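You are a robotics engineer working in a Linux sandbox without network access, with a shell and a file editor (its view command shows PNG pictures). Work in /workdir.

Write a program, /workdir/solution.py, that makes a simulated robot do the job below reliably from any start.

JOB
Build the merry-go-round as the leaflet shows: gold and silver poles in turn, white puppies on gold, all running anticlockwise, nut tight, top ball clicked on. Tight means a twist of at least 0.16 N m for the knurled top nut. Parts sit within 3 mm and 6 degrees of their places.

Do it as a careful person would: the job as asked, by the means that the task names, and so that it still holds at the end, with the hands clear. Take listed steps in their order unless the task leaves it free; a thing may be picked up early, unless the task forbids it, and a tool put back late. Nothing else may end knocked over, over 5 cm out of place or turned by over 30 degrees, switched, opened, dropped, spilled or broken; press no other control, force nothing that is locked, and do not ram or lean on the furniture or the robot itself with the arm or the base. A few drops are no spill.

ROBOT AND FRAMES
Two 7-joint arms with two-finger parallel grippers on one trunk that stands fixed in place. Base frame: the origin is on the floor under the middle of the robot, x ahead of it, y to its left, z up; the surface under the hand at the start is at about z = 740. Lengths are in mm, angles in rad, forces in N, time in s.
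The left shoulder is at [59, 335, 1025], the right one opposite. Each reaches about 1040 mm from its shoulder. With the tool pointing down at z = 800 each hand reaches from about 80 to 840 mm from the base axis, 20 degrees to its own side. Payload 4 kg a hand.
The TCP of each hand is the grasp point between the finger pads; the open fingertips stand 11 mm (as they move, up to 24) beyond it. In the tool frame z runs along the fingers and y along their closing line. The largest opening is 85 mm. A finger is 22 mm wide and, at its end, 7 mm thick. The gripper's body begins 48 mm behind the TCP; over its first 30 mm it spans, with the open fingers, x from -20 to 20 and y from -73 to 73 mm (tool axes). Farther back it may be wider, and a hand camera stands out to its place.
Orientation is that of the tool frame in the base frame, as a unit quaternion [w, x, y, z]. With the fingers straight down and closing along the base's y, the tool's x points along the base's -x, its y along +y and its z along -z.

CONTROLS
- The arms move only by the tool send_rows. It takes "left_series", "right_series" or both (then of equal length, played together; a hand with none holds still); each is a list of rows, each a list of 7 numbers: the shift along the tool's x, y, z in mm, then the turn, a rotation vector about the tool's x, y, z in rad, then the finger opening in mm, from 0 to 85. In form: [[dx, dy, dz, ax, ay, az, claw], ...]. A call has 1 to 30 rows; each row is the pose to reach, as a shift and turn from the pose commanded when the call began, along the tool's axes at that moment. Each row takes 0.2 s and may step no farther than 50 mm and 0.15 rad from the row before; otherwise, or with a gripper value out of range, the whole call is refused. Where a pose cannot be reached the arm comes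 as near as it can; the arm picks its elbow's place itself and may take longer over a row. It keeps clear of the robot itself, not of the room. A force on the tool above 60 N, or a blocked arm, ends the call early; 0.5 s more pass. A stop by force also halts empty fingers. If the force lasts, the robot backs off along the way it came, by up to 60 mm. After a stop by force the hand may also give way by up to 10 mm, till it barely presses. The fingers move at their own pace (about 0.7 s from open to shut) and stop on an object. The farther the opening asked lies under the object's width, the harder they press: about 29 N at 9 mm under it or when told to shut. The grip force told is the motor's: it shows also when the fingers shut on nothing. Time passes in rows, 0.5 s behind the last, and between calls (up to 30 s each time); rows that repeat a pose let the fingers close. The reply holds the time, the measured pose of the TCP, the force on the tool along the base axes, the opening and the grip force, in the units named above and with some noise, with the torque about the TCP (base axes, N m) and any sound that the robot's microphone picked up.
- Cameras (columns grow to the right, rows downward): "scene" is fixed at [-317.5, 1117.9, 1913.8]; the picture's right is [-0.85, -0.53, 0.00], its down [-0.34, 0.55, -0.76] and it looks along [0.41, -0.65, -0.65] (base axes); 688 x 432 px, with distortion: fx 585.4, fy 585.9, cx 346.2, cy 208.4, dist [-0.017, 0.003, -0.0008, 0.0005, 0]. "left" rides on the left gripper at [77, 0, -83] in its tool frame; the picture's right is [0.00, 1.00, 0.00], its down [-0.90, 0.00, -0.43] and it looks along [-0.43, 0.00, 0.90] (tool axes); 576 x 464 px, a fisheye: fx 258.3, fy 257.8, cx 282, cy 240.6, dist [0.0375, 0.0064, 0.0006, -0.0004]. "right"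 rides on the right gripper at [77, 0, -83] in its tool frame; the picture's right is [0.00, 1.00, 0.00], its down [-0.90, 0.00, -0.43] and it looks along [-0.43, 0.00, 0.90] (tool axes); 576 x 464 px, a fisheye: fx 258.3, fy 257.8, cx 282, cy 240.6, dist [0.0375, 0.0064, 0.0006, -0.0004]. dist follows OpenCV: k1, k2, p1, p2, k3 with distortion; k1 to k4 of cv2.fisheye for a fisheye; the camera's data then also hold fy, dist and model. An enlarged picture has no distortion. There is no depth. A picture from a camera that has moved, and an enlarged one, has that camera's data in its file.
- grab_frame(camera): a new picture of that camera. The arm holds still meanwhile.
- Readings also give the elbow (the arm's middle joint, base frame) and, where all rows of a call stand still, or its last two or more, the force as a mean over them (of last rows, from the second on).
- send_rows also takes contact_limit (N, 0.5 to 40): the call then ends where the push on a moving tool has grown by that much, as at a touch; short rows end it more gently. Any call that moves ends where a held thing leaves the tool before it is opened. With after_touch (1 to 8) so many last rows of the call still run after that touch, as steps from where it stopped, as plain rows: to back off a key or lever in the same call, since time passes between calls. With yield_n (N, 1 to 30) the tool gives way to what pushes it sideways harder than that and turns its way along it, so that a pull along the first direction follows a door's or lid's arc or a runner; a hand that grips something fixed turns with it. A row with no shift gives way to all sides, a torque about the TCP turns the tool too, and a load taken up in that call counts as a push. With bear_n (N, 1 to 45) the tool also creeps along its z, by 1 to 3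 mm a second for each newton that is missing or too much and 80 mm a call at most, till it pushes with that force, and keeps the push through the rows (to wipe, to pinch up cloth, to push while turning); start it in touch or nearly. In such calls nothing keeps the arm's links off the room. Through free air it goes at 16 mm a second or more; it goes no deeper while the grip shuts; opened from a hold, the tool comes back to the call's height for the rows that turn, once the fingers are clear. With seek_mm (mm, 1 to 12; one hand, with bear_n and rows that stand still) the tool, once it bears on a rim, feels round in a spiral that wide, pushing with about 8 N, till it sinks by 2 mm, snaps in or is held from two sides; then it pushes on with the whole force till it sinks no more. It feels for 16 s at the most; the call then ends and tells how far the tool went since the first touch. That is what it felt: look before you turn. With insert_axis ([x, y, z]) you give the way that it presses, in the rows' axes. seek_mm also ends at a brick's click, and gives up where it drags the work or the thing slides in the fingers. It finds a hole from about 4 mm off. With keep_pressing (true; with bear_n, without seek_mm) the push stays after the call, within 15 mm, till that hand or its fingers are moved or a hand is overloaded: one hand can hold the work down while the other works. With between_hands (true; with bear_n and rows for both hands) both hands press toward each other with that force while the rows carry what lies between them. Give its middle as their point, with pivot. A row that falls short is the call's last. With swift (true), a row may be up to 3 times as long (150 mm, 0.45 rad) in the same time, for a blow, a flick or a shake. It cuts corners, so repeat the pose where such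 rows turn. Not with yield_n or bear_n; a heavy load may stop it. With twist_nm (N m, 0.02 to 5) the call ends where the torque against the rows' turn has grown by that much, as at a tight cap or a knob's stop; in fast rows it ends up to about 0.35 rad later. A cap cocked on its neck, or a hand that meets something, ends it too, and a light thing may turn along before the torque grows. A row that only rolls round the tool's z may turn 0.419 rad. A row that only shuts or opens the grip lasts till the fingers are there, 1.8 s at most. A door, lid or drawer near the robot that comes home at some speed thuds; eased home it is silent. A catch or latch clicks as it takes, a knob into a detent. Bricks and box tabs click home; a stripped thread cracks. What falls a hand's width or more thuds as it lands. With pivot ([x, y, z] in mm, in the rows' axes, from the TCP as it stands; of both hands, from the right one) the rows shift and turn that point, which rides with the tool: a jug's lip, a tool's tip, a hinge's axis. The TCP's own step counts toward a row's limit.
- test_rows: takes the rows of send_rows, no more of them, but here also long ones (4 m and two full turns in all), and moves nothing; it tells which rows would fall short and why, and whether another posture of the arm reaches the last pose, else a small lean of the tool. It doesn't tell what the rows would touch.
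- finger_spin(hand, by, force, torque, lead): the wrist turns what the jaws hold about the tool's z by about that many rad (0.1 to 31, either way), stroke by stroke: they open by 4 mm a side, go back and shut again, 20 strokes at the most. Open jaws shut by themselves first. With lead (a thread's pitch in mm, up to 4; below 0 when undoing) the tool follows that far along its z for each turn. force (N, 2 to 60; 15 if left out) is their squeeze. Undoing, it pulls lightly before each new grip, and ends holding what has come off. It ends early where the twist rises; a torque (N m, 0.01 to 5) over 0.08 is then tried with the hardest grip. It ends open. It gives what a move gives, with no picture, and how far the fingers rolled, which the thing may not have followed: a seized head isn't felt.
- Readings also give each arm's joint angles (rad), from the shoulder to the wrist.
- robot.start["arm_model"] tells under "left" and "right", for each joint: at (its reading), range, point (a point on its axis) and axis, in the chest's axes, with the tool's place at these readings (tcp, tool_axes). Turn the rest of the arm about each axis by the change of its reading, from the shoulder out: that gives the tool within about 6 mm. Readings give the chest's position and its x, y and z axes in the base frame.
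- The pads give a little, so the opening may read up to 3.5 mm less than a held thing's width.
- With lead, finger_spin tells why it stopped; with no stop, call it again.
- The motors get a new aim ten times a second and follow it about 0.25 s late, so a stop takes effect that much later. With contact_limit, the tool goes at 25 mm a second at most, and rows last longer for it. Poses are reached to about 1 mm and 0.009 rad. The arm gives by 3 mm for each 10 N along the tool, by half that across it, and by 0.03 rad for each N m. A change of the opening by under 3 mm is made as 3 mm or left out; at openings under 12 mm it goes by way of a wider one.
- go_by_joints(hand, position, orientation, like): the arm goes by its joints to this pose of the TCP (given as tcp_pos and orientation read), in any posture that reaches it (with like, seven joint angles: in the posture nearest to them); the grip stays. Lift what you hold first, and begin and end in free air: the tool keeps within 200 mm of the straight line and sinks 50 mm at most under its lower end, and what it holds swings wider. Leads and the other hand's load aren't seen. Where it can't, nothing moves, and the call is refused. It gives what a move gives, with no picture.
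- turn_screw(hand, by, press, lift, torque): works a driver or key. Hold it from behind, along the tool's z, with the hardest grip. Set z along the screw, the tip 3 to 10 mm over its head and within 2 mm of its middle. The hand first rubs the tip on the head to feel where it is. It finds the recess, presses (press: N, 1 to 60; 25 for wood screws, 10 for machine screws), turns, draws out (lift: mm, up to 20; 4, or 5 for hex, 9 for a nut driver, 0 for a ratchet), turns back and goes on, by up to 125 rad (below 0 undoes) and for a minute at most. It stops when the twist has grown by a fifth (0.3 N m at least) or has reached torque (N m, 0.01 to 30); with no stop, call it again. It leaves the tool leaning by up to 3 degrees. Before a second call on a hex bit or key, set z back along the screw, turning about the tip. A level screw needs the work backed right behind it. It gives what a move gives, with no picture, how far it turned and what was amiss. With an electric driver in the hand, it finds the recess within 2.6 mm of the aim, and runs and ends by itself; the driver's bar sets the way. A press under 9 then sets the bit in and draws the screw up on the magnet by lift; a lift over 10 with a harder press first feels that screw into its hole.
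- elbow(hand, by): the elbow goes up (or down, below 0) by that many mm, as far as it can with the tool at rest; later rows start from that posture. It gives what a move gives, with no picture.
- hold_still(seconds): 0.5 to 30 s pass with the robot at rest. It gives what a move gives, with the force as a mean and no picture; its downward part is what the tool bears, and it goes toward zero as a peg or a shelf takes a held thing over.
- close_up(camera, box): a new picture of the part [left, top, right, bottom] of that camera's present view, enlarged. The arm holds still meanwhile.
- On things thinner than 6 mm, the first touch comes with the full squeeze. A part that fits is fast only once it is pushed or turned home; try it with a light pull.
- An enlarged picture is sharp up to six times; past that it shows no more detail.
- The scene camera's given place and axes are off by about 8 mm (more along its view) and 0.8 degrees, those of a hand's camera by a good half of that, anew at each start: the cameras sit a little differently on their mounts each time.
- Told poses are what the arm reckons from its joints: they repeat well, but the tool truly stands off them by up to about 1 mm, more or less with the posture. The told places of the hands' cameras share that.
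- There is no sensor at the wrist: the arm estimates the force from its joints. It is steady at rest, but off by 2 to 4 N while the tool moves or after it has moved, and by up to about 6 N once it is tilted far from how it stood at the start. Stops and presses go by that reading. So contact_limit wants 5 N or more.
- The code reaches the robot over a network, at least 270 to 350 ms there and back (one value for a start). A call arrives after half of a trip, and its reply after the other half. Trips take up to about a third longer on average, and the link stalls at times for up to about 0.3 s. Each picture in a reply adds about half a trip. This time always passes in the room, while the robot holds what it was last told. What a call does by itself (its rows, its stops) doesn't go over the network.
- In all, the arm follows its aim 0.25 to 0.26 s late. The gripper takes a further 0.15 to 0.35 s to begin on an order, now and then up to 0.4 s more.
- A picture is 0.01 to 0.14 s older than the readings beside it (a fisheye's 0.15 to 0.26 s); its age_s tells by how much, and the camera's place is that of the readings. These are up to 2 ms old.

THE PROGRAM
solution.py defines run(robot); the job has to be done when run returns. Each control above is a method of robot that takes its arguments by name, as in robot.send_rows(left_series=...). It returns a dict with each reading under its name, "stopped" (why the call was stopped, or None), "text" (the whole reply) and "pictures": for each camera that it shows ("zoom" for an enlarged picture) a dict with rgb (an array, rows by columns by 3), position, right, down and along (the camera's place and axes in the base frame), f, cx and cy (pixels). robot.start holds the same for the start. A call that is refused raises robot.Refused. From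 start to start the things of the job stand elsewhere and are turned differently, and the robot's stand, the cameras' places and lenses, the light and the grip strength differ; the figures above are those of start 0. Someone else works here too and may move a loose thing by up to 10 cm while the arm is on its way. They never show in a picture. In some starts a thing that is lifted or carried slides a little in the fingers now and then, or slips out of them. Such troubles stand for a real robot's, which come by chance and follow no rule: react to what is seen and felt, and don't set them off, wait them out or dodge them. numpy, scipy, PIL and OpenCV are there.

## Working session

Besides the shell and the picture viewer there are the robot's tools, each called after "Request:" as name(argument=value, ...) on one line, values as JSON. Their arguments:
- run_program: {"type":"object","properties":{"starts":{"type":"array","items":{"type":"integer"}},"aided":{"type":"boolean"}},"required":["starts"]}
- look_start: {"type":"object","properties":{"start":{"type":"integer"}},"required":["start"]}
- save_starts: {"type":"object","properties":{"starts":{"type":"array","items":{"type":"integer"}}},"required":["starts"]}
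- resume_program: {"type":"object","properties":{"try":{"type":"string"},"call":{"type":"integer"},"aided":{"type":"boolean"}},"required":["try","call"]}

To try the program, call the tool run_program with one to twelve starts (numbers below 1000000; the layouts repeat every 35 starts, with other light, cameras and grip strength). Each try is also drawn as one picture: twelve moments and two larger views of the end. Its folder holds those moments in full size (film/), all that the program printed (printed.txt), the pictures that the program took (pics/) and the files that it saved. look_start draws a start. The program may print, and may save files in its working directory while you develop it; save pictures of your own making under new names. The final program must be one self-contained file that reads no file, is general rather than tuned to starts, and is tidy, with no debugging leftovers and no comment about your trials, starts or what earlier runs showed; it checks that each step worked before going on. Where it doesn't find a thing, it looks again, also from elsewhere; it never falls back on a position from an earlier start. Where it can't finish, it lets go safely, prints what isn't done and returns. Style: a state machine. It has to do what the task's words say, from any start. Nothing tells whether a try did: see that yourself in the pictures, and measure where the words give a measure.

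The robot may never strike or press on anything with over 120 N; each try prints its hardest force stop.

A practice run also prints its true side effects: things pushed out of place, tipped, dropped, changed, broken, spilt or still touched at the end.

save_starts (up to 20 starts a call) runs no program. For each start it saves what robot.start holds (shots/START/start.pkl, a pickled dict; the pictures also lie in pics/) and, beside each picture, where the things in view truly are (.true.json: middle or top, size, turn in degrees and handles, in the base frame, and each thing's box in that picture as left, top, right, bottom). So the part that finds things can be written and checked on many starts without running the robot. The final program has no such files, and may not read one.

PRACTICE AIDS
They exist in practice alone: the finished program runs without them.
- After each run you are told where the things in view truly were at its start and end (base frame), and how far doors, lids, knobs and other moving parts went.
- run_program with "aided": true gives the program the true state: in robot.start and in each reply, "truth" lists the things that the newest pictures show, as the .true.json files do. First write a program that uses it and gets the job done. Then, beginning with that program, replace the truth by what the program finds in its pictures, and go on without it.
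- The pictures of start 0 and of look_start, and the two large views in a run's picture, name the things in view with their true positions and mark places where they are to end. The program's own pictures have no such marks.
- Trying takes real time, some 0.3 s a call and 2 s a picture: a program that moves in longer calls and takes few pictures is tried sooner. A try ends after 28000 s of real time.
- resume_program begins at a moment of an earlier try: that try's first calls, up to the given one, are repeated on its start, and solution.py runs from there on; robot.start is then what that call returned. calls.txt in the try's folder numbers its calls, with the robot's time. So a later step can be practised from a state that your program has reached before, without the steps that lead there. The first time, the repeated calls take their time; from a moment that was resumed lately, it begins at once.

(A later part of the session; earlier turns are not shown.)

```bash
cd /workdir; cat dev/src/50_hand.py dev/src/60_plan.py
```

```text
# ---------------------------------------------------------------- hands

SWING_ROOM = 22.0


class Stuck(Exception):
    """A step could not be carried out as planned."""


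class Scene:
    """What is known of the things on the table."""

    def __init__(self):
        self.things, self.hands, self.table = [], [], None

    def solids(self, but=()):
        return [(thing.shape, thing.T) for thing in self.things if thing.T is not None and thing not in but]

    def riders(self, carrier):
        return [thing for thing in self.things if thing.rides_on(carrier)]

    def within_reach(self, point):
        return any(np.linalg.norm((point - hand.arm.shoulder)[:2]) < 740 for hand in self.hands)

    def inside_table(self, point):
        return cv2.pointPolygonTest(self.table, (float(point[0]), float(point[1])), True)

    def floor(self, points, but=()):
        """The height at which a thing would come to lie under each of these points."""
        decks = [thing.T[2, 3] + thing.kind.deck(*np.moveaxis(carry(inverse(thing.T), points)[..., :2], -1, 0))
                 for thing in self.things if thing.kind.deck and thing.T is not None and thing not in but]
        return np.max([np.full(points.shape[:-1], TABLE), *decks], axis=0)

    def floors(self, place, reach, but):
        """The heights that the floor has within this reach of the place."""
        heights = self.floor(place + reach * np.array([0 * X, X, -X, Y, -Y]), but)
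        return [height for k, height in enumerate(heights) if (np.abs(heights[:k] - height) > 6).all()]

    def spare_places(self, but):
        """Free places on the table, the roomiest and handiest first."""
        taken = np.concatenate([carry(T, shape.skin[::5, 0]) for shape, T in self.solids(but)])[:, :2]
        places = [np.array([x, y, TABLE]) for x in range(240, 680, 20) for y in range(-540, 541, 20)]
        merit = {tuple(place): min(np.linalg.norm(taken - place[:2], axis=1).min(), 2 * self.inside_table(place), 110)
                 - 0.1 * np.hypot(place[0] - 430, abs(place[1]) - 200) for place in places}
        while places:
            best = max(places, key=lambda place: merit[tuple(place)])
            yield best
            places = [place for place in places if np.linalg.norm(place - best) > 70 and merit[tuple(place)] > 20]

    def clearance(self, points, margins, but=()):
        """The least distance of the points from the table and the things, beyond their margins."""
        least = (points[:, 2] - TABLE - margins).min()
        low, high = points.min(0), points.max(0)
        for shape, T in self.solids(but):
            middle = carry(T, shape.middle)
            if np.linalg.norm(middle - np.clip(middle, low, high)) < shape.radius + 30:
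                local = carry(inverse(T), points)
                near = (np.abs(local - shape.middle) < shape.half + 30 + margins[:, None]).all(1)
                if near.any():
                    least = min(least, (shape.distance(local[near]) - margins[near]).min())
        return min(least, 30)


def between(start, end, share):
    swing = rotvec(start[:3, :3].T @ end[:3, :3])
    return pose(start[:3, 3] + share * (end[:3, 3] - start[:3, 3]), start[:3, :3] @ turn(swing, share))


def steps_between(start, end, length, angle):
    return max(1, int(np.ceil(max(np.linalg.norm(end[:3, 3] - start[:3, 3]) / length,
                                  np.linalg.norm(rotvec(start[:3, :3].T @ end[:3, :3])) / angle))))


def raised(T, level):
    return shifted(T, Z * max(0.0, level - T[2, 3]))


class Hand:
    """One arm with its gripper and camera. It holds `load`, whose pose in the tool frame is `grip`."""

    def __init__(self, robot, side, scene):
        self.robot, self.side, self.scene = robot, side, scene
        start = robot.start
        self.arm = Arm(start['arm_model'][side], pose(start['chest position'], orthonormal(np.transpose(start['chest axes']))))
        self.fisheye = start['pictures'][side]
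        self.green = table_colour(self.fisheye['rgb'])
        self.lens, self.claw, self.load, self.grip, self.held_width = LENS, 85.0, None, None, 0.0
        self.lost, self.snapped, self.dice = False, False, np.random.default_rng(0)
        self.read(start)

    def read(self, reply):
        w, x, y, z = reply[self.side + '_orientation']
        self.T = pose(reply[self.side + '_tcp_pos'], Rotation.from_quat([x, y, z, w]).as_matrix())
        self.angles = np.array(reply[self.side + '_joint angles'])
        self.width, self.force = reply[self.side + '_width'], np.array(reply[self.side + '_contact_force'])
        self.snapped |= 'snap' in str(reply.get('heard'))
        if self.load and (self.width < self.held_width - 2.5 or 'left the tool' in (reply['stopped'] or '')):
            self.lost = True
            raise Stuck(f'the {self.unload().kind.name} slipped out of the fingers')
        return reply

    def unload(self):
        """Takes note that the load is no longer held, and gives it."""
        part, self.load = self.load, None
        part.put(self.T @ self.grip)
        return part

    def row(self, T):
        step = inverse(self.T) @ T
        return [*step[:3, 3].tolist(), *rotvec(step[:3, :3]).tolist(), float(self.claw)]

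    def send(self, rows, **options):
        return self.read(self.robot.send_rows(**{self.side + '_series': rows}, **options))

    def glide(self, goal, step=45.0, settle=2, **options):
        """Moves the tool straight to the goal; tells why it stopped short, if it did."""
        while True:
            count = steps_between(self.T, goal, step, 0.14)
            rows = [self.row(between(self.T, goal, k / count)) for k in range(1, count + 1)]
            last = count + settle <= 30
            stopped = self.send(rows + rows[-1:] * settle if last else rows[:25], **options)['stopped']
            if stopped or last:
                return stopped

    def set_claw(self, opening):
        self.claw = float(np.clip(opening, 0, 85))
        self.send([self.row(self.T)] * 2)

    def open_by(self, gap):
        self.set_claw(max(self.width, 6) + gap)

    def press_home(self):
        """Pushes the load down ever harder till it snaps in; tells whether it did."""
        rest, top = self.force[2], self.T[2, 3]
        while not self.snapped and self.force[2] - rest < 45 and top - self.T[2, 3] < 7:
            self.send([self.row(shifted(self.T, -1.2 * Z))] * 2)
        return self.snapped

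    def reaches(self, poses):
        return 'short' not in self.robot.test_rows(**{self.side + '_series': [self.row(T) for T in poses]})['text']

    def bodies(self, T):
        held = [(self.load.shape, T @ self.grip)] if self.load else []
        return [(gripper(round(min(self.width, 85))), T)] + held

    def room(self, T, joints=None, but=()):
        """How far the hand, its load and its forearm would be from everything else."""
        points = np.concatenate([carry(place, shape.skin[::3, 0]) for shape, place in self.bodies(T)])
        margins = np.zeros(len(points))
        if joints is not None:
            points = np.concatenate([points, np.linspace(joints[1], joints[2], 12)])
            margins = np.concatenate([margins, np.full(12, 48.0)])
        other = next(hand for hand in self.scene.hands if hand is not self)
        corners = [other.arm.shoulder - 250 * Z, *other.arm.forward(other.angles)[1], other.T[:3, 3]]
        limbs = np.concatenate([np.linspace(start, end, 6) for start, end in itertools.pairwise(corners)])
        apart = np.linalg.norm(points[::10, None] - limbs, axis=2).min() - 110
        return min(apart, self.scene.clearance(points, margins, but))

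    def line_room(self, start, end, but=()):
        count = steps_between(start, end, 12, 0.1)
        return min(self.room(between(start, end, k / count), but=but) for k in range(1, count + 1))

    def swing_is_free(self, first, last):
        count = int(np.abs(last - first).max() / 0.06) + 2
        path = [self.arm.forward(angles) for angles in np.linspace(first, last, count)]
        places = np.array([T[:3, 3] for T, _ in path])
        if (np.linalg.norm(places - np.linspace(places[0], places[-1], count), axis=1).max() > 170
                or places[:, 2].min() < min(places[0, 2], places[-1, 2]) - 40):
            return False
        return all(self.room(T, joints) > SWING_ROOM for T, joints in path)

    def swing(self, goal, angles, splits=2):
        """Goes by the joints to the goal; in halves, if the robot finds no way at one go."""
        x, y, z, w = Rotation.from_matrix(goal[:3, :3]).as_quat().tolist()
        try:
            self.read(self.robot.go_by_joints(hand=self.side, position=goal[:3, 3].tolist(), orientation=[w, x, y, z],
                                              like=angles.tolist()))
        except self.robot.Refused:
            if not splits:
                raise Stuck(f'the {self.side} arm finds no way') from None
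            halfway = (self.angles + angles) / 2
            self.swing(self.arm.forward(halfway)[0], halfway, splits - 1)
            self.swing(goal, angles, splits - 1)

    def rise(self, least, step):
        """Goes straight up by this much or more, till the hand and its load are in the clear."""
        height = least
        while height < 230 and self.room(shifted(self.T, Z * height)) < 9:
            height += 10
        while height > 10 and not np.isfinite(self.arm.posture([shifted(self.T, Z * height)])[1]):
            height -= 10
        if self.glide(shifted(self.T, Z * height), step):
            raise Stuck(f'the {self.side} hand is caught')

    def gates(self, T, then=()):
        """For ever higher levels, a pose over T up to there that the arm can get to from T in a straight line.

        Where the arm is too short for that, the pose is drawn in toward the shoulder.
        """
        least, gate = min(2, self.room(T) - 1), T
        inward = unit((self.arm.shoulder - T[:3, 3]) * [1, 1, 0])
        for level in np.arange(780, 1240, 30):
            for back in (0, 40, 90) if level > T[2, 3] else ():
                higher = shifted(raised(T, level), back * inward)
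                if np.isfinite(self.arm.posture([higher, T, *then])[1]):
                    if self.line_room(T if back else gate, higher) > least:
                        gate = higher
                    break
            yield gate

    def route(self, first, last, detours):
        """Postures that lead freely from the first to the last, straight or by way of one more; or None."""
        if self.swing_is_free(first, last):
            return [last]
        steepest = max(-0.5, *(self.arm.forward(angles)[0][2, 2] + 0.1 for angles in (first, last)))
        for spread in np.linspace(0.1, 0.5, detours):
            via = (first + last) / 2 + spread * self.dice.normal(size=7) * [1, 1, 0.6, 1, 0.6, 1, 0]
            T, joints = self.arm.forward(via)
            if ((via > self.arm.low + 0.15) & (via < self.arm.high - 0.15)).all() and T[2, 2] < steepest and joints[1, 2] > 1080:
                if self.room(T, joints) > 28 and self.swing_is_free(first, via) and self.swing_is_free(via, last):
                    return [via, last]
        return None

    def travel(self, goal, then=()):
        """Takes the tool through free air to the goal, in a posture from which it can go on to `then`."""
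        angles, strain = self.arm.posture([goal, *then], self.angles)
        if not np.isfinite(strain):
            raise Stuck(f'the {self.side} arm does not reach there')
        margin = min(10, self.room(self.T) - 1, self.room(goal) - 1)
        if (np.abs(angles - self.angles).max() < 0.8 and self.line_room(self.T, goal) > margin
                and self.reaches([goal, *then])):
            return self.arrive(goal)
        tried = None
        for detours in (0, 25):
            for start, end in zip(self.gates(self.T), self.gates(goal, then)):
                if tried == (start[2, 3], end[2, 3]) or min(self.room(start), self.room(end)) < SWING_ROOM:
                    continue
                tried = start[2, 3], end[2, 3]
                last = self.arm.posture([end, goal, *then], self.angles)[0]
                first = self.arm.nearest(start, self.angles)
                if first is None or not self.route(first, last, detours):
                    continue
                if start[2, 3] > self.T[2, 3]:
                    self.glide(start, settle=0)
                route = self.route(self.angles, last, 4 * detours)
                if route:
                    for via in route[:-1]:
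                        self.swing(self.arm.forward(via)[0], via)
                    self.swing(end, last)
                    return self.arrive(goal)
        raise Stuck(f'the {self.side} arm has no free way')

    def arrive(self, goal):
        stopped = self.glide(goal)
        if stopped or np.linalg.norm(self.T[:3, 3] - goal[:3, 3]) > 4:
            raise Stuck(f'the {self.side} arm did not arrive: {stopped}')

    def survey(self):
        return View(self.robot.grab_frame(camera=self.side)['pictures'][self.side], self)

    def look(self, point, radius):
        """An enlarged picture of the ball of this radius round the point."""
        local = carry(inverse(self.T @ self.lens), point)
        size = np.array(self.fisheye['rgb'].shape[1::-1])
        half = np.clip(self.fisheye['f'] * radius / np.linalg.norm(local), 48, 200)
        middle = np.clip(pixels(self.fisheye, local), half, size - half)
        box = np.round([*(middle - half), *(middle + half)]).astype(int).tolist()
        return View(self.robot.close_up(camera=self.side, box=box)['pictures']['zoom'], self)
# ---------------------------------------------------------------- planning

HOVER, WAITING = 11.0, np.array([300, 460, 1085.0])
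Pick = namedtuple('Pick', 'hand style flip grip tool opening cost')


def upward(T, height):
    """Poses from T up to this height over it, closer together at first."""
    return [shifted(T, Z * h) for h in (0, 5, 12, 22, 36, 60, 100, 150) if h < height] + [shifted(T, Z * height)]


@functools.cache
def guarded(opening):
    """The surface points of the fingers and of the rest of the hand, with the distance that each is to keep."""
    points = gripper(opening).skin[:, 0]
    behind = fingertip(opening) - points[:, 2]
    margins = np.interp(behind, [0, 4, 12, 30, 120], [-0.7, 1, 1, 2, 6])
    return [(points[part], margins[part]) for part in (behind < 40, behind >= 40)]


def crowding(scene, opening, poses, but=(), slack=0.0):
    """A cost that grows as the gripper comes nearer to things along these poses; infinite if too near."""
    rooms = []
    for T in poses:
        rooms.append([scene.clearance(carry(T, points), margins, but) for points, margins in guarded(round(opening))])
        if min(rooms[-1]) < -slack:
            return np.inf
    fingers, body = np.transpose(rooms)
    return 2.5 * np.exp(-fingers[1:].min(initial=30) / 2) + 2 * np.exp(-body.min() / 5)


def approach_height(thing):
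    return 2 * min(thing.shape.radius, 25) + 5


def pick_cost(scene, thing, style, tool):
    """The best opening for taking the thing with the tool at this pose, and what its narrowness costs."""
    if not np.isfinite(crowding(scene, style.width, [tool], [thing])):
        return np.inf, None
    for extra, cost in ((14, 0), (10, 0.3), (6, 1.0)):
        cost += crowding(scene, style.width + extra, upward(tool, approach_height(thing)))
        if np.isfinite(cost):
            return cost, style.width + extra
    return np.inf, None


def place_cost(scene, thing, width, seat, tool, entry, slack):
    """The best opening for letting go with the tool at this pose, and what narrowness and a blocked view cost."""
    path = upward(tool, entry + HOVER)
    down = crowding(scene, width, path, [thing], slack)
    sight = np.linspace(carry(path[-1], LENS[:3, 3]), carry(seat, thing.shape.middle) + Z * (entry + HOVER), 24)
    blind = 4.0 * (scene.clearance(sight, np.zeros(len(sight)), [thing]) < 7)
    for extra, cost in ((10, 0), (6, 0.5)) if np.isfinite(down) else ():
        cost += blind + max(down, crowding(scene, width + extra, path, [thing], slack))
        if np.isfinite(cost):
            return cost, width + extra
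    return np.inf, None


def strain(hand, tool, height):
    """How hard it is for the arm to come down to this pose; it keeps out of the place where the other one waits."""
    apart = np.linalg.norm((carry(tool, -300 * Z) - WAITING * [1, -hand.arm.side, 1])[:2]) - 200
    return hand.arm.posture([shifted(tool, Z * height), tool], hand.angles)[1] + 2 * np.exp(-apart / 25) if apart > 0 else np.inf


def cheapest(options, cost_of):
    """The best of options that each start with a lower bound of their cost; cost_of gives the rest of it."""
    best = (np.inf, None, None)
    for bound, *option in sorted(options, key=lambda option: option[0]):
        if bound >= best[0] - 0.2 or not np.isfinite(bound):
            break
        cost, detail = cost_of(*option)
        if bound + cost < best[0]:
            best = (bound + cost, option, detail)
    return best


Place = namedtuple('Place', 'seat opening cost')


def plan_place(hand, thing, width, grip, seat, entry):
    """The best way for the hand to put a part that it holds so into its seat, or None."""
    options = []
    for turned in (seat @ spin for spin in thing.kind.seatings):
        tool = turned @ inverse(grip)
        options.append((strain(hand, tool, entry + HOVER + 15), turned, tool))
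    cost, option, opening = cheapest(options, lambda *poses: place_cost(hand.scene, thing, width, *poses, entry, 1.2 * bool(hand.load)))
    return Place(option[0], opening, cost) if option else None


def plan_pick(hands, thing, grips, then=lambda *_: 0.0):
    """The best way to take the thing; `then` gives the cost of going on with a hand, style and grip."""
    options = []
    for hand, style, flip, side in itertools.product(hands, grips, thing.kind.flips, thing.kind.sides):
        tool = thing.T @ flip @ side @ inverse(style.grip)
        if tool[2, 2] < -0.45:
            reach = -hand.arm.side * tool[1, 3] / 250
            options.append((style.cost + reach + 3 * abs(tool[2, 1]) + strain(hand, tool, approach_height(thing)), hand, style, flip, side, tool))
    onward = {}

    def cost_of(hand, style, flip, side, tool):
        key = hand, id(style), id(side) if len(thing.kind.seatings) < len(thing.kind.sides) else None
        if key not in onward:
            onward[key] = then(hand, style, style.grip @ inverse(side))
        if not np.isfinite(onward[key]):
            return np.inf, None
        cost, opening = pick_cost(hand.scene, thing, style, tool)
        return cost + onward[key], opening

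    cost, option, opening = cheapest(options, cost_of)
    if not option:
        return None
    hand, style, flip, side, tool = option
    return Pick(hand, style, flip, style.grip @ inverse(side), tool, opening, cost)


def viewpoint(point, R, distance, sideways, downward):
    """The tool pose at which the camera sees the point in a given part of its picture."""
    sight = R @ LENS[:3, :3] @ unit([np.tan(sideways), np.tan(downward), 1])
    return pose(point - distance * sight - R @ LENS[:3, 3], R)


def plan_views(hand, shape, T, focus, radius, R, but):
    """Two tool poses with this orientation that show the shape round the focus from well apart, or None."""
    scene, point, nearest = hand.scene, carry(T, focus), max(155, 3 * radius)
    solids, options = scene.solids(but), []
    for scale, sideways, downward in itertools.product((1, 1.3, 1.7), (-0.5, 0, 0.5), (-0.6, -0.3, 0, 0.2)):
        tool = viewpoint(point, R, scale * nearest, sideways, downward)
        eye = carry(tool, LENS[:3, 3])
        if unit(eye - point)[2] < 0.3 or hand.arm.posture([tool])[1] > 2.5 or hand.room(tool) < 27:
            continue
        edges = carry(T, shape.contour(carry(inverse(T), eye), 60, lambda p: np.linalg.norm(p - focus, axis=1) < radius)[0])
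        seen = np.ones(len(edges), bool)
        for body, place in hand.bodies(tool) + solids:
            seen[seen] = ~body.hides(carry(inverse(place), edges[seen]), carry(inverse(place), eye))
        if len(edges) and seen.mean() > 0.4:
            options.append((seen.mean() ** 2 / scale, eye - point, tool))
    pairs = [(a[0] * b[0] * np.sin(min(angle_between(a[1], b[1]), 0.95)) ** 2, a[2], b[2])
             for a, b in itertools.combinations(options, 2) if angle_between(a[1], b[1]) > 0.45]
    if not pairs:
        return None
    return sorted(max(pairs, key=lambda pair: pair[0])[1:], key=lambda tool: np.linalg.norm(tool[:3, 3] - hand.T[:3, 3]))
```

```bash
cd /workdir; cat dev/src/55_find.py; cat dev/harness.py; diff dev/src_v4/70_job.py dev/src/70_job.py | grep -n -A45 "def click" | head -90
```

```text
# ---------------------------------------------------------------- finding

def grid(pace):
    return np.meshgrid(np.arange(100, 1000, pace), np.arange(-700, 700, pace), indexing='ij')


def best_views(views, point, count):
    """The views that look down on the point most steeply."""
    usable = [view for view in views if view.sees(point[None], [])[0]]
    return sorted(usable, key=lambda view: np.linalg.norm((view.eye - point)[:2]))[:count]


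def mosaic(views, points, colour, solids):
    """How much of a colour the views agree to see at these points, apart from that of known things."""
    votes, looks = np.zeros(points.shape[:-1]), np.full(points.shape[:-1], 0.02)
    for view in views:
        heed = view.frames(points) * unit(view.eye - points)[..., 2] ** 8
        votes += heed * view.sample(view.unexplained(colour, solids), points)
        looks += heed
    return votes / looks


def table_outline(views):
    """The corners of the rectangle that the green mat fills."""
    x, y = grid(8)
    green = mosaic(views, np.stack([x, y, np.full(x.shape, TABLE)], -1), GREEN, []) > 0.6
    green = cv2.morphologyEx(green.astype(np.uint8), cv2.MORPH_OPEN, np.ones((3, 3))) > 0
    return cv2.boxPoints(cv2.minAreaRect(np.float32(np.c_[x[green], y[green]])))


def blobs(views, kind, scene, but, level):
    """Places on the table where the kind's colour stands out in a patch of about its size, the clearest first."""
    size = np.sort(kind.shape.half)[1]
    pace = np.clip(size / 4, 3, 12)
    x, y = grid(pace)
    floor = scene.floor(np.stack([x, y, np.full(x.shape, TABLE)], -1), but) if level is None else np.full(x.shape, level)
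    points = np.stack([x, y, floor + min(kind.shape.middle[2] + kind.shape.half[2], 25)], -1)
    seen = mosaic(views, points, kind.colour, scene.solids(but))
    patch = cv2.GaussianBlur(seen, (0, 0), 0.5 * size / pace) - 0.8 * cv2.GaussianBlur(seen, (0, 0), 1.3 * size / pace)
    peaks = (patch == cv2.dilate(patch, np.ones((5, 5)))) & (patch > 0.03)
    peaks = [(height, place) for height, place in zip(patch[peaks], points[peaks])
             if scene.inside_table(place) > 0 and (size > 50 or scene.within_reach(place))]
    peaks.sort(key=lambda peak: -peak[0])
    return [place for height, place in peaks[:8 if size < 50 else 3] if height > 0.25 * peaks[0][0]]


def resting(shape, rests, place, floors):
    """The poses in which a thing may rest on one of these floors with its middle over the place."""
    return [shifted(rest, [*(place - carry(rest, shape.middle))[:2], floor]) for rest in rests for floor in floors]


def sightings(views, thing, scene, but, level=None):
    """Poses in which the thing may lie, on this level if it is known, the likeliest first with their likeness."""
    shape, solids = thing.shape, scene.solids(but)
    size = np.sort(shape.half)[1]
    pace, found = np.clip(size / 8, 2, 8), []
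    for place in blobs(views, thing.kind, scene, but, level):
        near = best_views(views, place, 3 if size < 50 else 5)
        for floor in (scene.floors(place, 20, but) if level is None else [level]) if near else ():
            start = scan(near, shape, resting(shape, thing.kind.usual_rests, place, [floor]), max(0.7 * size, 12), pace, solids)[1]
            T, quality = fit(near, shape, start, [5, 5, 3, 0.005, 0.005, 0.1], solids, 1.5 * pace)
            T = raised(T, start[2, 3])
            borne = level is not None or np.abs(scene.floors(carry(T, shape.middle), 6, but) - floor).min() < 7
            if borne and (size > 50 or scene.clearance(carry(T, shape.skin[:, 0]), np.zeros(len(shape.skin)), but) > -7):
                found.append((scan(near, shape, [T], 2, 2, solids)[0] * (0.5 + 0.5 * quality), T))
    return sorted(found, key=lambda sighting: -sighting[0])


def presence(views, thing, scene):
    """How much the views look as if the thing were where it is thought to be."""
    if thing.T is None:
        return 0.0
    near = best_views(views, thing.middle, 3)
    return scan(near, thing.shape, [thing.T], 2, 2, scene.solids(scene.riders(thing)))[0] if near else 1.0


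def find(views, things, scene, level=None):
    """Puts things where pictures from high above show them, the clearest first; a pose known so far is favoured."""
    but, options = [rider for thing in things for rider in scene.riders(thing)], []
    taken = {twin: twin.middle[:2] for twin in scene.things
             if twin not in but and twin.T is not None and any(twin.kind is thing.kind for thing in things)}
    for thing in things:
        poses = [(1.5 * presence(views, thing, scene) + 0.08, thing.T)] if thing.T is not None else []
        for likeness, T in poses + [sighting for sighting in sightings(views, thing, scene, but, level) if sighting[0] > 0.04]:
            place = carry(T, thing.shape.middle)[:2]
            options.append((likeness * 0.4 ** sum(np.linalg.norm(place - miss[:2]) < 15 for miss in thing.misses), thing, T, place))
    for _, thing, T, place in sorted(options, key=lambda option: -option[0]):
        if thing not in taken and all(np.linalg.norm(place - other) > 18 for other in taken.values()):
            taken[thing] = place
            if thing.T is None or not np.allclose(T, thing.T):
                thing.put(T)


def about(T, point, R):
    """The pose T, turned by R about a point of its own frame."""
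    centre = carry(T, point)
    return pose(centre - R @ centre, R) @ T


def best_of(fits):
    return max(fits, key=lambda found: found.quality)


def with_neck(views, T, solids):
    """The fit of the top ball whose globe is about where T has it; its neck is sought where red shows beside that."""
    ways = [z * Z + np.sqrt(1 - z * z) * flat(2.4 * k) for k, z in enumerate(steps(-1, 1, 0.005))]
    starts = [about(T, GLOBE, least_turn(T[:3, 2], way)) for way in ways]
    necks, merit = np.array([carry(start, NECK.skin[::3, 0]) for start in starts]), 0
    for view in views:
        beside = np.linalg.norm(np.cross(carry(T, GLOBE) - view.eye, unit(necks - view.eye)), axis=-1) > 14
        merit += (beside * view.sample(view.unexplained(RED, solids) + view.colours[RED] - 1, necks)).sum(1)
    return best_of(fit(views, BALL.shape, starts[k], [1, 1, 1, 0.2, 0.2, 0.2], solids, 3, pivot=GLOBE) for k in np.argsort(-merit)[:3])


def measured(views, thing, scene):
    """The pose of a loose thing from close views; it is first sought as it lay, then in any pose near there."""
    shape, solids = thing.shape, scene.solids(scene.riders(thing))

    def rated(T, lean, reach):
        T, quality = fit(views, shape, T, [3, 3, 3, lean, lean, 0.1], solids, reach)
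        return Fit(T, quality * float(ramp(scan(views, shape, [T], 1, 1, solids)[0], 0.05, 0.2)))

    def settled(start):
        free = rated(rated(start, 0.001, 3).T, 0.15, 2.5)
        if thing.kind is BALL:
            return rated(with_neck(views, free.T, solids).T, 0.15, 1.5)
        slope = angle_between(free.T[:3, 2], Z)
        rest = min((angle_between(rest[:3, 2], Z) for rest in thing.kind.rests), key=lambda angle: abs(angle - slope))
        if abs(rest - slope) > 0.12 or thing.kind in (GOLD_POLE, SILVER_POLE):
            return free
        level = rated(about(free.T, shape.middle, turn(unit(np.cross(Z, free.T[:3, 2])), rest - slope)), 0.001, 1.5)
        return level if level.quality > free.quality - 0.05 else free

    best = settled(thing.T)
    if best.quality < SURE:
        turns = [about(thing.T, shape.middle, turn(Z, angle)) for angle in (0, 0.12, -0.12, np.pi)]
        best = best_of([best] + [settled(scan(views, shape, starts, 6, 1, solids)[1]) for starts in (turns[:1], turns[1:])])
    if best.quality < GOOD + 0.05:
        starts = resting(shape, thing.kind.rests, thing.middle, scene.floors(thing.middle, 12, [thing]))
        starts += [about(shifted(starts[0], 8 * Z), shape.middle, turn(flat(angle), lean))
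                   for angle in np.arange(8) * np.pi / 4 for lean in (0.2, 0.45)]
        ranked = sorted((scan(views, shape, [T], 16, 2, solids) for T in starts), key=lambda found: -found[0])
        best = best_of([best] + [settled(T) for _, T in ranked[:5]])
    return best


def located(views, shape, starts, reach, doubt, solids, **options):
    """The pose of a part of the merry-go-round, which lies near one of the starts, most likely the first."""
    return best_of(fit(views, shape, T, doubt, solids, 3, **options)
                   for T in (starts[0], scan(views, shape, starts, reach, 1, solids)[1]))


def leanings(upright):
    """Poses that a pole may have within the play of its socket, the upright one first."""
    return [upright] + [about(upright, 5 * Z, turn(upright[:3, :3] @ [a, b, 0], 0.03))
                        for a, b in itertools.product(range(-2, 3), repeat=2) if a or b]


def in_fingers(view, shape, grip, pivot, solids):
    """The pose of a held part, which may have slid down and swung between the pads; the ball may also have rolled."""
    closing, expected = view.tool[:3, 1], view.tool @ grip
    level = unit(np.cross(closing, Z))
    axes = np.column_stack([level, closing, np.cross(level, closing)])

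    def settled(sag, swing, roll, loose):
        start = about(shifted(expected, -sag * Z), pivot, turn(closing, swing) @ turn(level, roll))
        T, quality = fit([view], shape, start, [0.4, 0.8, 0.6 * loose, 0.01 + abs(roll) / 4, 0.015 * loose, 0.01], solids, 1 + loose / 2, axes, pivot)
        return Fit(T, quality - 0.03 * (loose > 1) - 0.3 * np.hypot(swing, roll))

    best = settled(0, 0, 0, 1)
    swings = (0,) if best.quality > GOOD else (0, 0.07, -0.07, 0.16, -0.16)
    rolls = (0, 0.2, -0.2) if shape is BALL.shape else (0,)
    return best_of([best] + [settled(*slip, 3) for slip in itertools.product((0, 2.5, 5, 7.5, 10), swings, rolls)])
"""development wrapper: logs fits and states, saves overlays, checkpoints"""
import sys,time,pickle,os,copy,traceback; sys.path.insert(0,'/workdir/dev')
import numpy as np, cv2
def instrument(P,robot,pictures=True):
    S=dict(n=0,calls=0,t=0,state='',t0=time.time(),truth=None); log=open('log.txt','w'); os.makedirs('fits',exist_ok=True)
    def say(*a): print(*a,file=log,flush=True)
    P.say=say
    def pr(*a): print(*a); say('  !!',*a)
    P.print=pr
    class R:
        Refused=robot.Refused; start=robot.start
        def __getattr__(s,name):
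            f=getattr(robot,name)
            def g(**kw):
                try: r=f(**kw)
                except robot.Refused as e:
                    say('   REFUSED',name,e,{k:np.round(v,3).tolist() if k!='hand' else v for k,v in kw.items() if 'series' not in k},'from',S.get('q',{}).get(kw.get('hand'))); raise
                S['calls']+=1; S['t']=r.get('t',S['t'])
                if 'left_width' in r: S['q']={h:(r[h+'_joint angles'],r[h+'_tcp_pos']) for h in('left','right')}
                if r.get('truth'):
                    S['truth']=r['truth']; th=r['truth']['things'] if isinstance(r['truth'],dict) else r['truth']; K=S.setdefault('known',{})
                    for t in th: K[t['name']]=t
                    K['poles']=[t for t in th if 'pole' in t['name']]
                extra=[k for k in r if 'sound' in k or 'heard' in k]
                if r.get('stopped') or extra or name in('finger_spin',) or (name=='test_rows' and 'short' in r['text']):
                    say(f"   call {S['calls']+S.get('base',0)} {name} stopped={r.get('stopped')}",{k:r[k] for k in extra+['fingers rolled','strokes'] if k in r},r['text'][-300:] if name=='test_rows' else '',
                        *[f"{h}: F={r[h+'_contact_force']} w={r[h+'_width']} p={r[h+'_tcp_pos']}" for h in('left','right') if h+'_width' in r and (h+'_series' in kw or kw.get('hand')==h)])
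                return r
            return g
    def draw(v,shape,T,solids):
        im=v.picture['rgb'][...,::-1].copy(); pts=v.contour(shape,T,solids,260)[0]
        for u in P.pixels(v.picture,v.local(P.carry(T,pts))): cv2.circle(im,tuple(np.round(u*8).astype(int).tolist()),7,(255,0,255),-1,cv2.LINE_AA,3)
        return im
    names={id(k.shape):k.name for k in vars(P).values() if isinstance(k,P.Kind)}; names[id(P.ROD_TIP)]='rod tip'
    def true_off(shape,T):
        th=S['truth'] or []; th=th['things'] if isinstance(th,dict) else th; pts=P.carry(T,shape.skin[:,0]); m=(pts.min(0)+pts.max(0))/2
        key=names.get(id(shape),'?').split()[-1].replace('spacer','column')
        c=[np.array(t['centre'])-m for t in th if key in t['name']]
        return ' true-%s'%np.round(min(c,key=np.linalg.norm),1) if c else ''
    def report(tag,views,shape,T,r,solids,axes=np.eye(3),piv=None):
        piv=shape.middle if piv is None else piv; S['n']+=1
        say(f"   {tag}#{S['n']} q={r.quality:.2f} at {P.carry(r.T,piv).round(1)} d={((P.carry(r.T,piv)-P.carry(T,piv))@axes).round(1)} rot={np.degrees(P.rotvec(r.T[:3,:3]@T[:3,:3].T)@axes).round(1)} lean={np.degrees(P.angle_between(r.T[:3,2],P.Z)):.1f}"+true_off(shape,r.T))
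        if pictures: cv2.imwrite(f"fits/{S['n']:03d}_{S['state']}.jpg",np.hstack([cv2.resize(draw(v,shape,r.T,solids),(576,576)) for v in views]))
        pickle.dump(dict(views=[dict(pic=v.picture,tool=v.tool,lens=v.hand.lens,green=v.hand.green,width=v.hand.width) for v in views],T=T,found=r.T,state=S['state'],part=S.get('part'),tag=tag,shape=names.get(id(shape)),solids=[(names.get(id(a)),b) for a,b in solids],truth=S['truth']),open(f"fits/{S['n']:03d}.pkl",'wb'))
    fit0=P.fit
    def fit(views,shape,T,doubt,solids,*a,**k):
        r=fit0(views,shape,T,doubt,solids,*a,**k)
        if S['state'] not in('survey','take_stock','calibrate','search') and views[0].picture['f']>300 and not S.get('quiet'):
            report('fit',views,shape,T,r,solids,piv=a[2] if len(a)>2 else k.get('pivot'))
        return r
    P.fit=fit
    def quietly(name,after):
        f0=getattr(P,name)
        def f(*a,**k):
            S['quiet']=S.get('quiet',0)+1
            try: r=f0(*a,**k)
            finally: S['quiet']-=1
            after(r,*a,**k); return r
        setattr(P,name,f)
    quietly("located",lambda r,views,shape,starts,reach,doubt,solids,**k: report('loc',views,shape,starts[0],r,solids,piv=k.get('pivot')))
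    quietly('in_fingers',lambda r,view,shape,grip,pivot,solids: report('held',[view],shape,view.tool@grip,r,solids,piv=pivot))
    quietly('measured',lambda r,views,thing,scene: report('meas',views,thing.shape,thing.T,r,scene.solids(scene.riders(thing))))
    cal0=P.calibrate
    def cal(views,shape,T,solids):
        S['cal']=S.get('cal',0)+1
        pickle.dump(dict(views=[dict(pic=v.picture,tool=v.tool,lens=v.hand.lens,green=v.hand.green,width=v.hand.width) for v in views],T=T,shape=names.get(id(shape)),side=views[0].hand.side,solids=[(names.get(id(a)),b) for a,b in solids],truth=S['truth']),open(f"fits/cal{S['cal']}.pkl",'wb'))
        r=cal0(views,shape,T,solids); e=P.inverse(P.LENS)@views[0].hand.lens
        say('   calibrate',len(views),'q',round(r.quality,2),r.T[:3,3].round(1),e[:3,3].round(2),np.degrees(P.rotvec(e[:3,:3])).round(2))
        if pictures: cv2.imwrite(f"fits/cal{S['cal']}.jpg",np.hstack([cv2.resize(draw(v,shape,r.T,solids),(288,288)) for v in views]))
        return r
    P.calibrate=cal
    def leans(job):
        T=S.get('known',{}); tt=T.get('teal turntable')
        if not tt or not job.turntable.carrier: return
        out=[]
        for t in T.get('poles',[]):
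            c=np.array(t['centre'][:2])-tt['centre'][:2]
            if abs(np.linalg.norm(c)-64)<9 and abs(t['centre'][2]-827)<4: out.append((t['name'][0],round(np.degrees(np.arctan2(c[1],c[0]))),t['tilt']))
        if out: say('   truth leans',out,'table',tt['yaw'],tt['tilt'])
    travel0=P.Hand.travel
    def travel(hand,goal,then=()):
        try: return travel0(hand,goal,then)
        except P.Stuck as e:
            if 'slipped' in str(e): raise
            f=f"stuck_{S['calls']+S.get('base',0)}.pkl"; say('   travel stuck',e,f)
            checkpoint(P,S['job'],S,f,dict(side=hand.side,goal=goal,then=then)); raise
    P.Hand.travel=travel
    enter0=P.Job.enter
    def enter(job,state):
        S['job']=job; S['state']=state.__name__; S['part']=job.part.kind.name if job.steps else None
        say(f"[{S['calls']+S.get('base',0)} t={S['t']:.0f} real={time.time()-S['t0']:.0f}] {state.__name__} {job.part.kind.name if job.steps else ''}")
        if state.__name__=='next_step':
            checkpoint(P,job,S); leans(job)
        if state.__name__=='search': checkpoint(P,job,S,f"pre_{S['calls']+S.get('base',0)}.pkl")
        if state.__name__=='grasp':
            p=job.pick; say('   pick',p.hand.side,'tilt',round(np.degrees(P.angle_between(p.tool[:3,2],-P.Z))),'yaw',round(np.degrees(P.wrap(P.heading(p.tool[:3,1])-np.pi/2))),'open',p.opening,'cost',round(p.cost,2))
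        before=[None if t.T is None else t.middle for t in job.scene.things]
        r=enter0(job,state)
        if state.__name__=='take_stock':
            say('   ',[(t.kind.name,None if t.T is None else t.middle.round().astype(int).tolist()) for t in job.large+job.small])
        if state.__name__=='search':
            say('    moved:',[(t.kind.name,None if b is None else b.round().astype(int).tolist(),None if t.T is None else t.middle.round().astype(int).tolist(),None if t.T is None else round(np.degrees(P.angle_between(t.T[:3,2],P.Z)))) for t,b in zip(job.scene.things,before) if (b is None)!=(t.T is None) or b is not None and not any(o is not None and u.kind is t.kind and np.linalg.norm(o-t.middle)<0.5 for u,o in zip(job.scene.things,before))])
        if state.__name__ in('take_stock','search'):
            pickle.dump(dict(log=[dict(hand=v.hand.side,tag='survey',pic=v.picture,tool=v.tool,opening=round(min(85,v.hand.width))) for v in job.views],truth=S['truth'],green={h.side:h.green for h in job.hands},lens={h.side:h.lens for h in job.hands}),open(f"views_{S['calls']+S.get('base',0)}.pkl",'wb'))
        return r
    P.Job.enter=enter
    return R(),S
def checkpoint(P,job,S,file=None,extra=None):
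    th=job.scene.things
    d=dict(things=[(None if t.carrier is None else th.index(t.carrier),t.offset) for t in th],left=sum(1 for s in job.steps if s.carrier),table=job.scene.table,
           hands=[dict(lens=h.lens,claw=h.claw,green=h.green,fisheye=h.fisheye,arm=h.arm.__dict__) for h in job.hands],model=job.robot.start.get('arm_model'))
    d['v2']=d['v3']=1; d['extra']=extra; d['now']=[dict(T=h.T,angles=h.angles,width=h.width,grip=h.grip,load=None if h.load is None else th.index(h.load)) for h in job.hands]
    d['chest']={k:job.robot.start[k] for k in('chest position','chest axes')}
    pickle.dump(d,open(file or f"ck_{S['calls']+S.get('base',0)}.pkl",'wb'))
def restore(P,robot,file):
    d=pickle.load(open(file,'rb')); st=dict(robot.start)
    if 'left_tcp_pos' not in st: st.update(robot.hold_still(seconds=0.5))
    st['arm_model']=d['model']; st['pictures']={s:h['fisheye'] for s,h in zip(('left','right'),d['hands'])}
    type(robot).start=st; job=P.Job(robot); th=job.scene.things
    for t,(c,o) in zip(th,d['things']): t.carrier=None if c is None else th[c]; t.offset=o
    job.steps=job.steps[len(job.steps)-d['left']+('v3' not in d):]; job.scene.table=d['table']
    for h,e in zip(job.hands,d['hands']): h.lens,h.claw,h.green=e['lens'],e['claw'],e['green']
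    job.uncalibrated=[]; job.rounds=1
    return job
def go(robot,resume=None,stop=None,setup=None):
    import prog as P
    R,S=instrument(P,robot)
    if resume:
        job=restore(P,R,resume); state=job.next_step; S['base']=int(resume.split('_')[-1][:-4])
    else: job=P.Job(R); state=job.survey
    if setup: setup(P,job)
    try:
        while state and not (stop and stop(job,state)): state=job.enter(state)
    except Exception: traceback.print_exc(file=sys.stdout)
    print('left',len(job.steps),'t',S['t'],'real',round(time.time()-S['t0']))
    job.S=S; return job

def offline(file):
    import prog as P
    d=pickle.load(open(file,'rb'))
    class R: start=dict(pickle.load(open('/workdir/shots/0/start.pkl','rb')),**d['chest'])
    job=restore(P,R(),file)
    for h,e in zip(job.hands,d['now']): h.T,h.angles,h.width,h.grip=e['T'],e['angles'],e['width'],e['grip']; h.load=None if e['load'] is None else job.scene.things[e['load']]
    return job,d['extra']
131:<     def click(self):
132-<         """Presses on the ball with the shut fingertips, ever harder, till it snaps in."""
133-<         if not any(hand.snapped for hand in self.hands):
134-<             self.come_to(PRESS_ON_BALL, shut=True)
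135-<             hand = self.hand
136-<             rest, top = hand.force[2], hand.T[2, 3]
137-<             while not hand.snapped and hand.force[2] - rest < 48 and top - hand.T[2, 3] < 14:
138-<                 hand.send([hand.row(shifted(hand.T, -1.5 * Z))] * 2)
139-<             missed = top - hand.T[2, 3] >= 14
140-<             hand.rise(50, 10)
141-<             if missed:
142-<                 raise Stuck('the fingers missed the ball')
143-<         self.part.put(self.seat, self.base)
144-<         return self.check
145-< 
146-544a566,567
147->         if self.setbacks >= PATIENCE:
148->             return self.give_up
149-555c578
150-<             part.put(resting(part.shape, UPRIGHT, part.middle, self.scene.floors(part.middle, 0))[0])
151----
152->             part.put(resting(part.shape, UPRIGHT, part.middle, self.scene.floors(part.middle, 0, [part]))[0])
153-565c588
154-<         loose = [thing for thing in scene.things if not thing.rides_on(self.base) and thing is not self.hand.load]
155----
156->         loose = [thing for thing in scene.things if not thing.rides_on(self.base) and all(thing is not hand.load for hand in self.hands)]
157-577c600
158-<         face = [thing for thing in (self.base, self.turntable, self.canopy) if thing.rides_on(self.base)][-1]
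159----
160->         face = self.face
```

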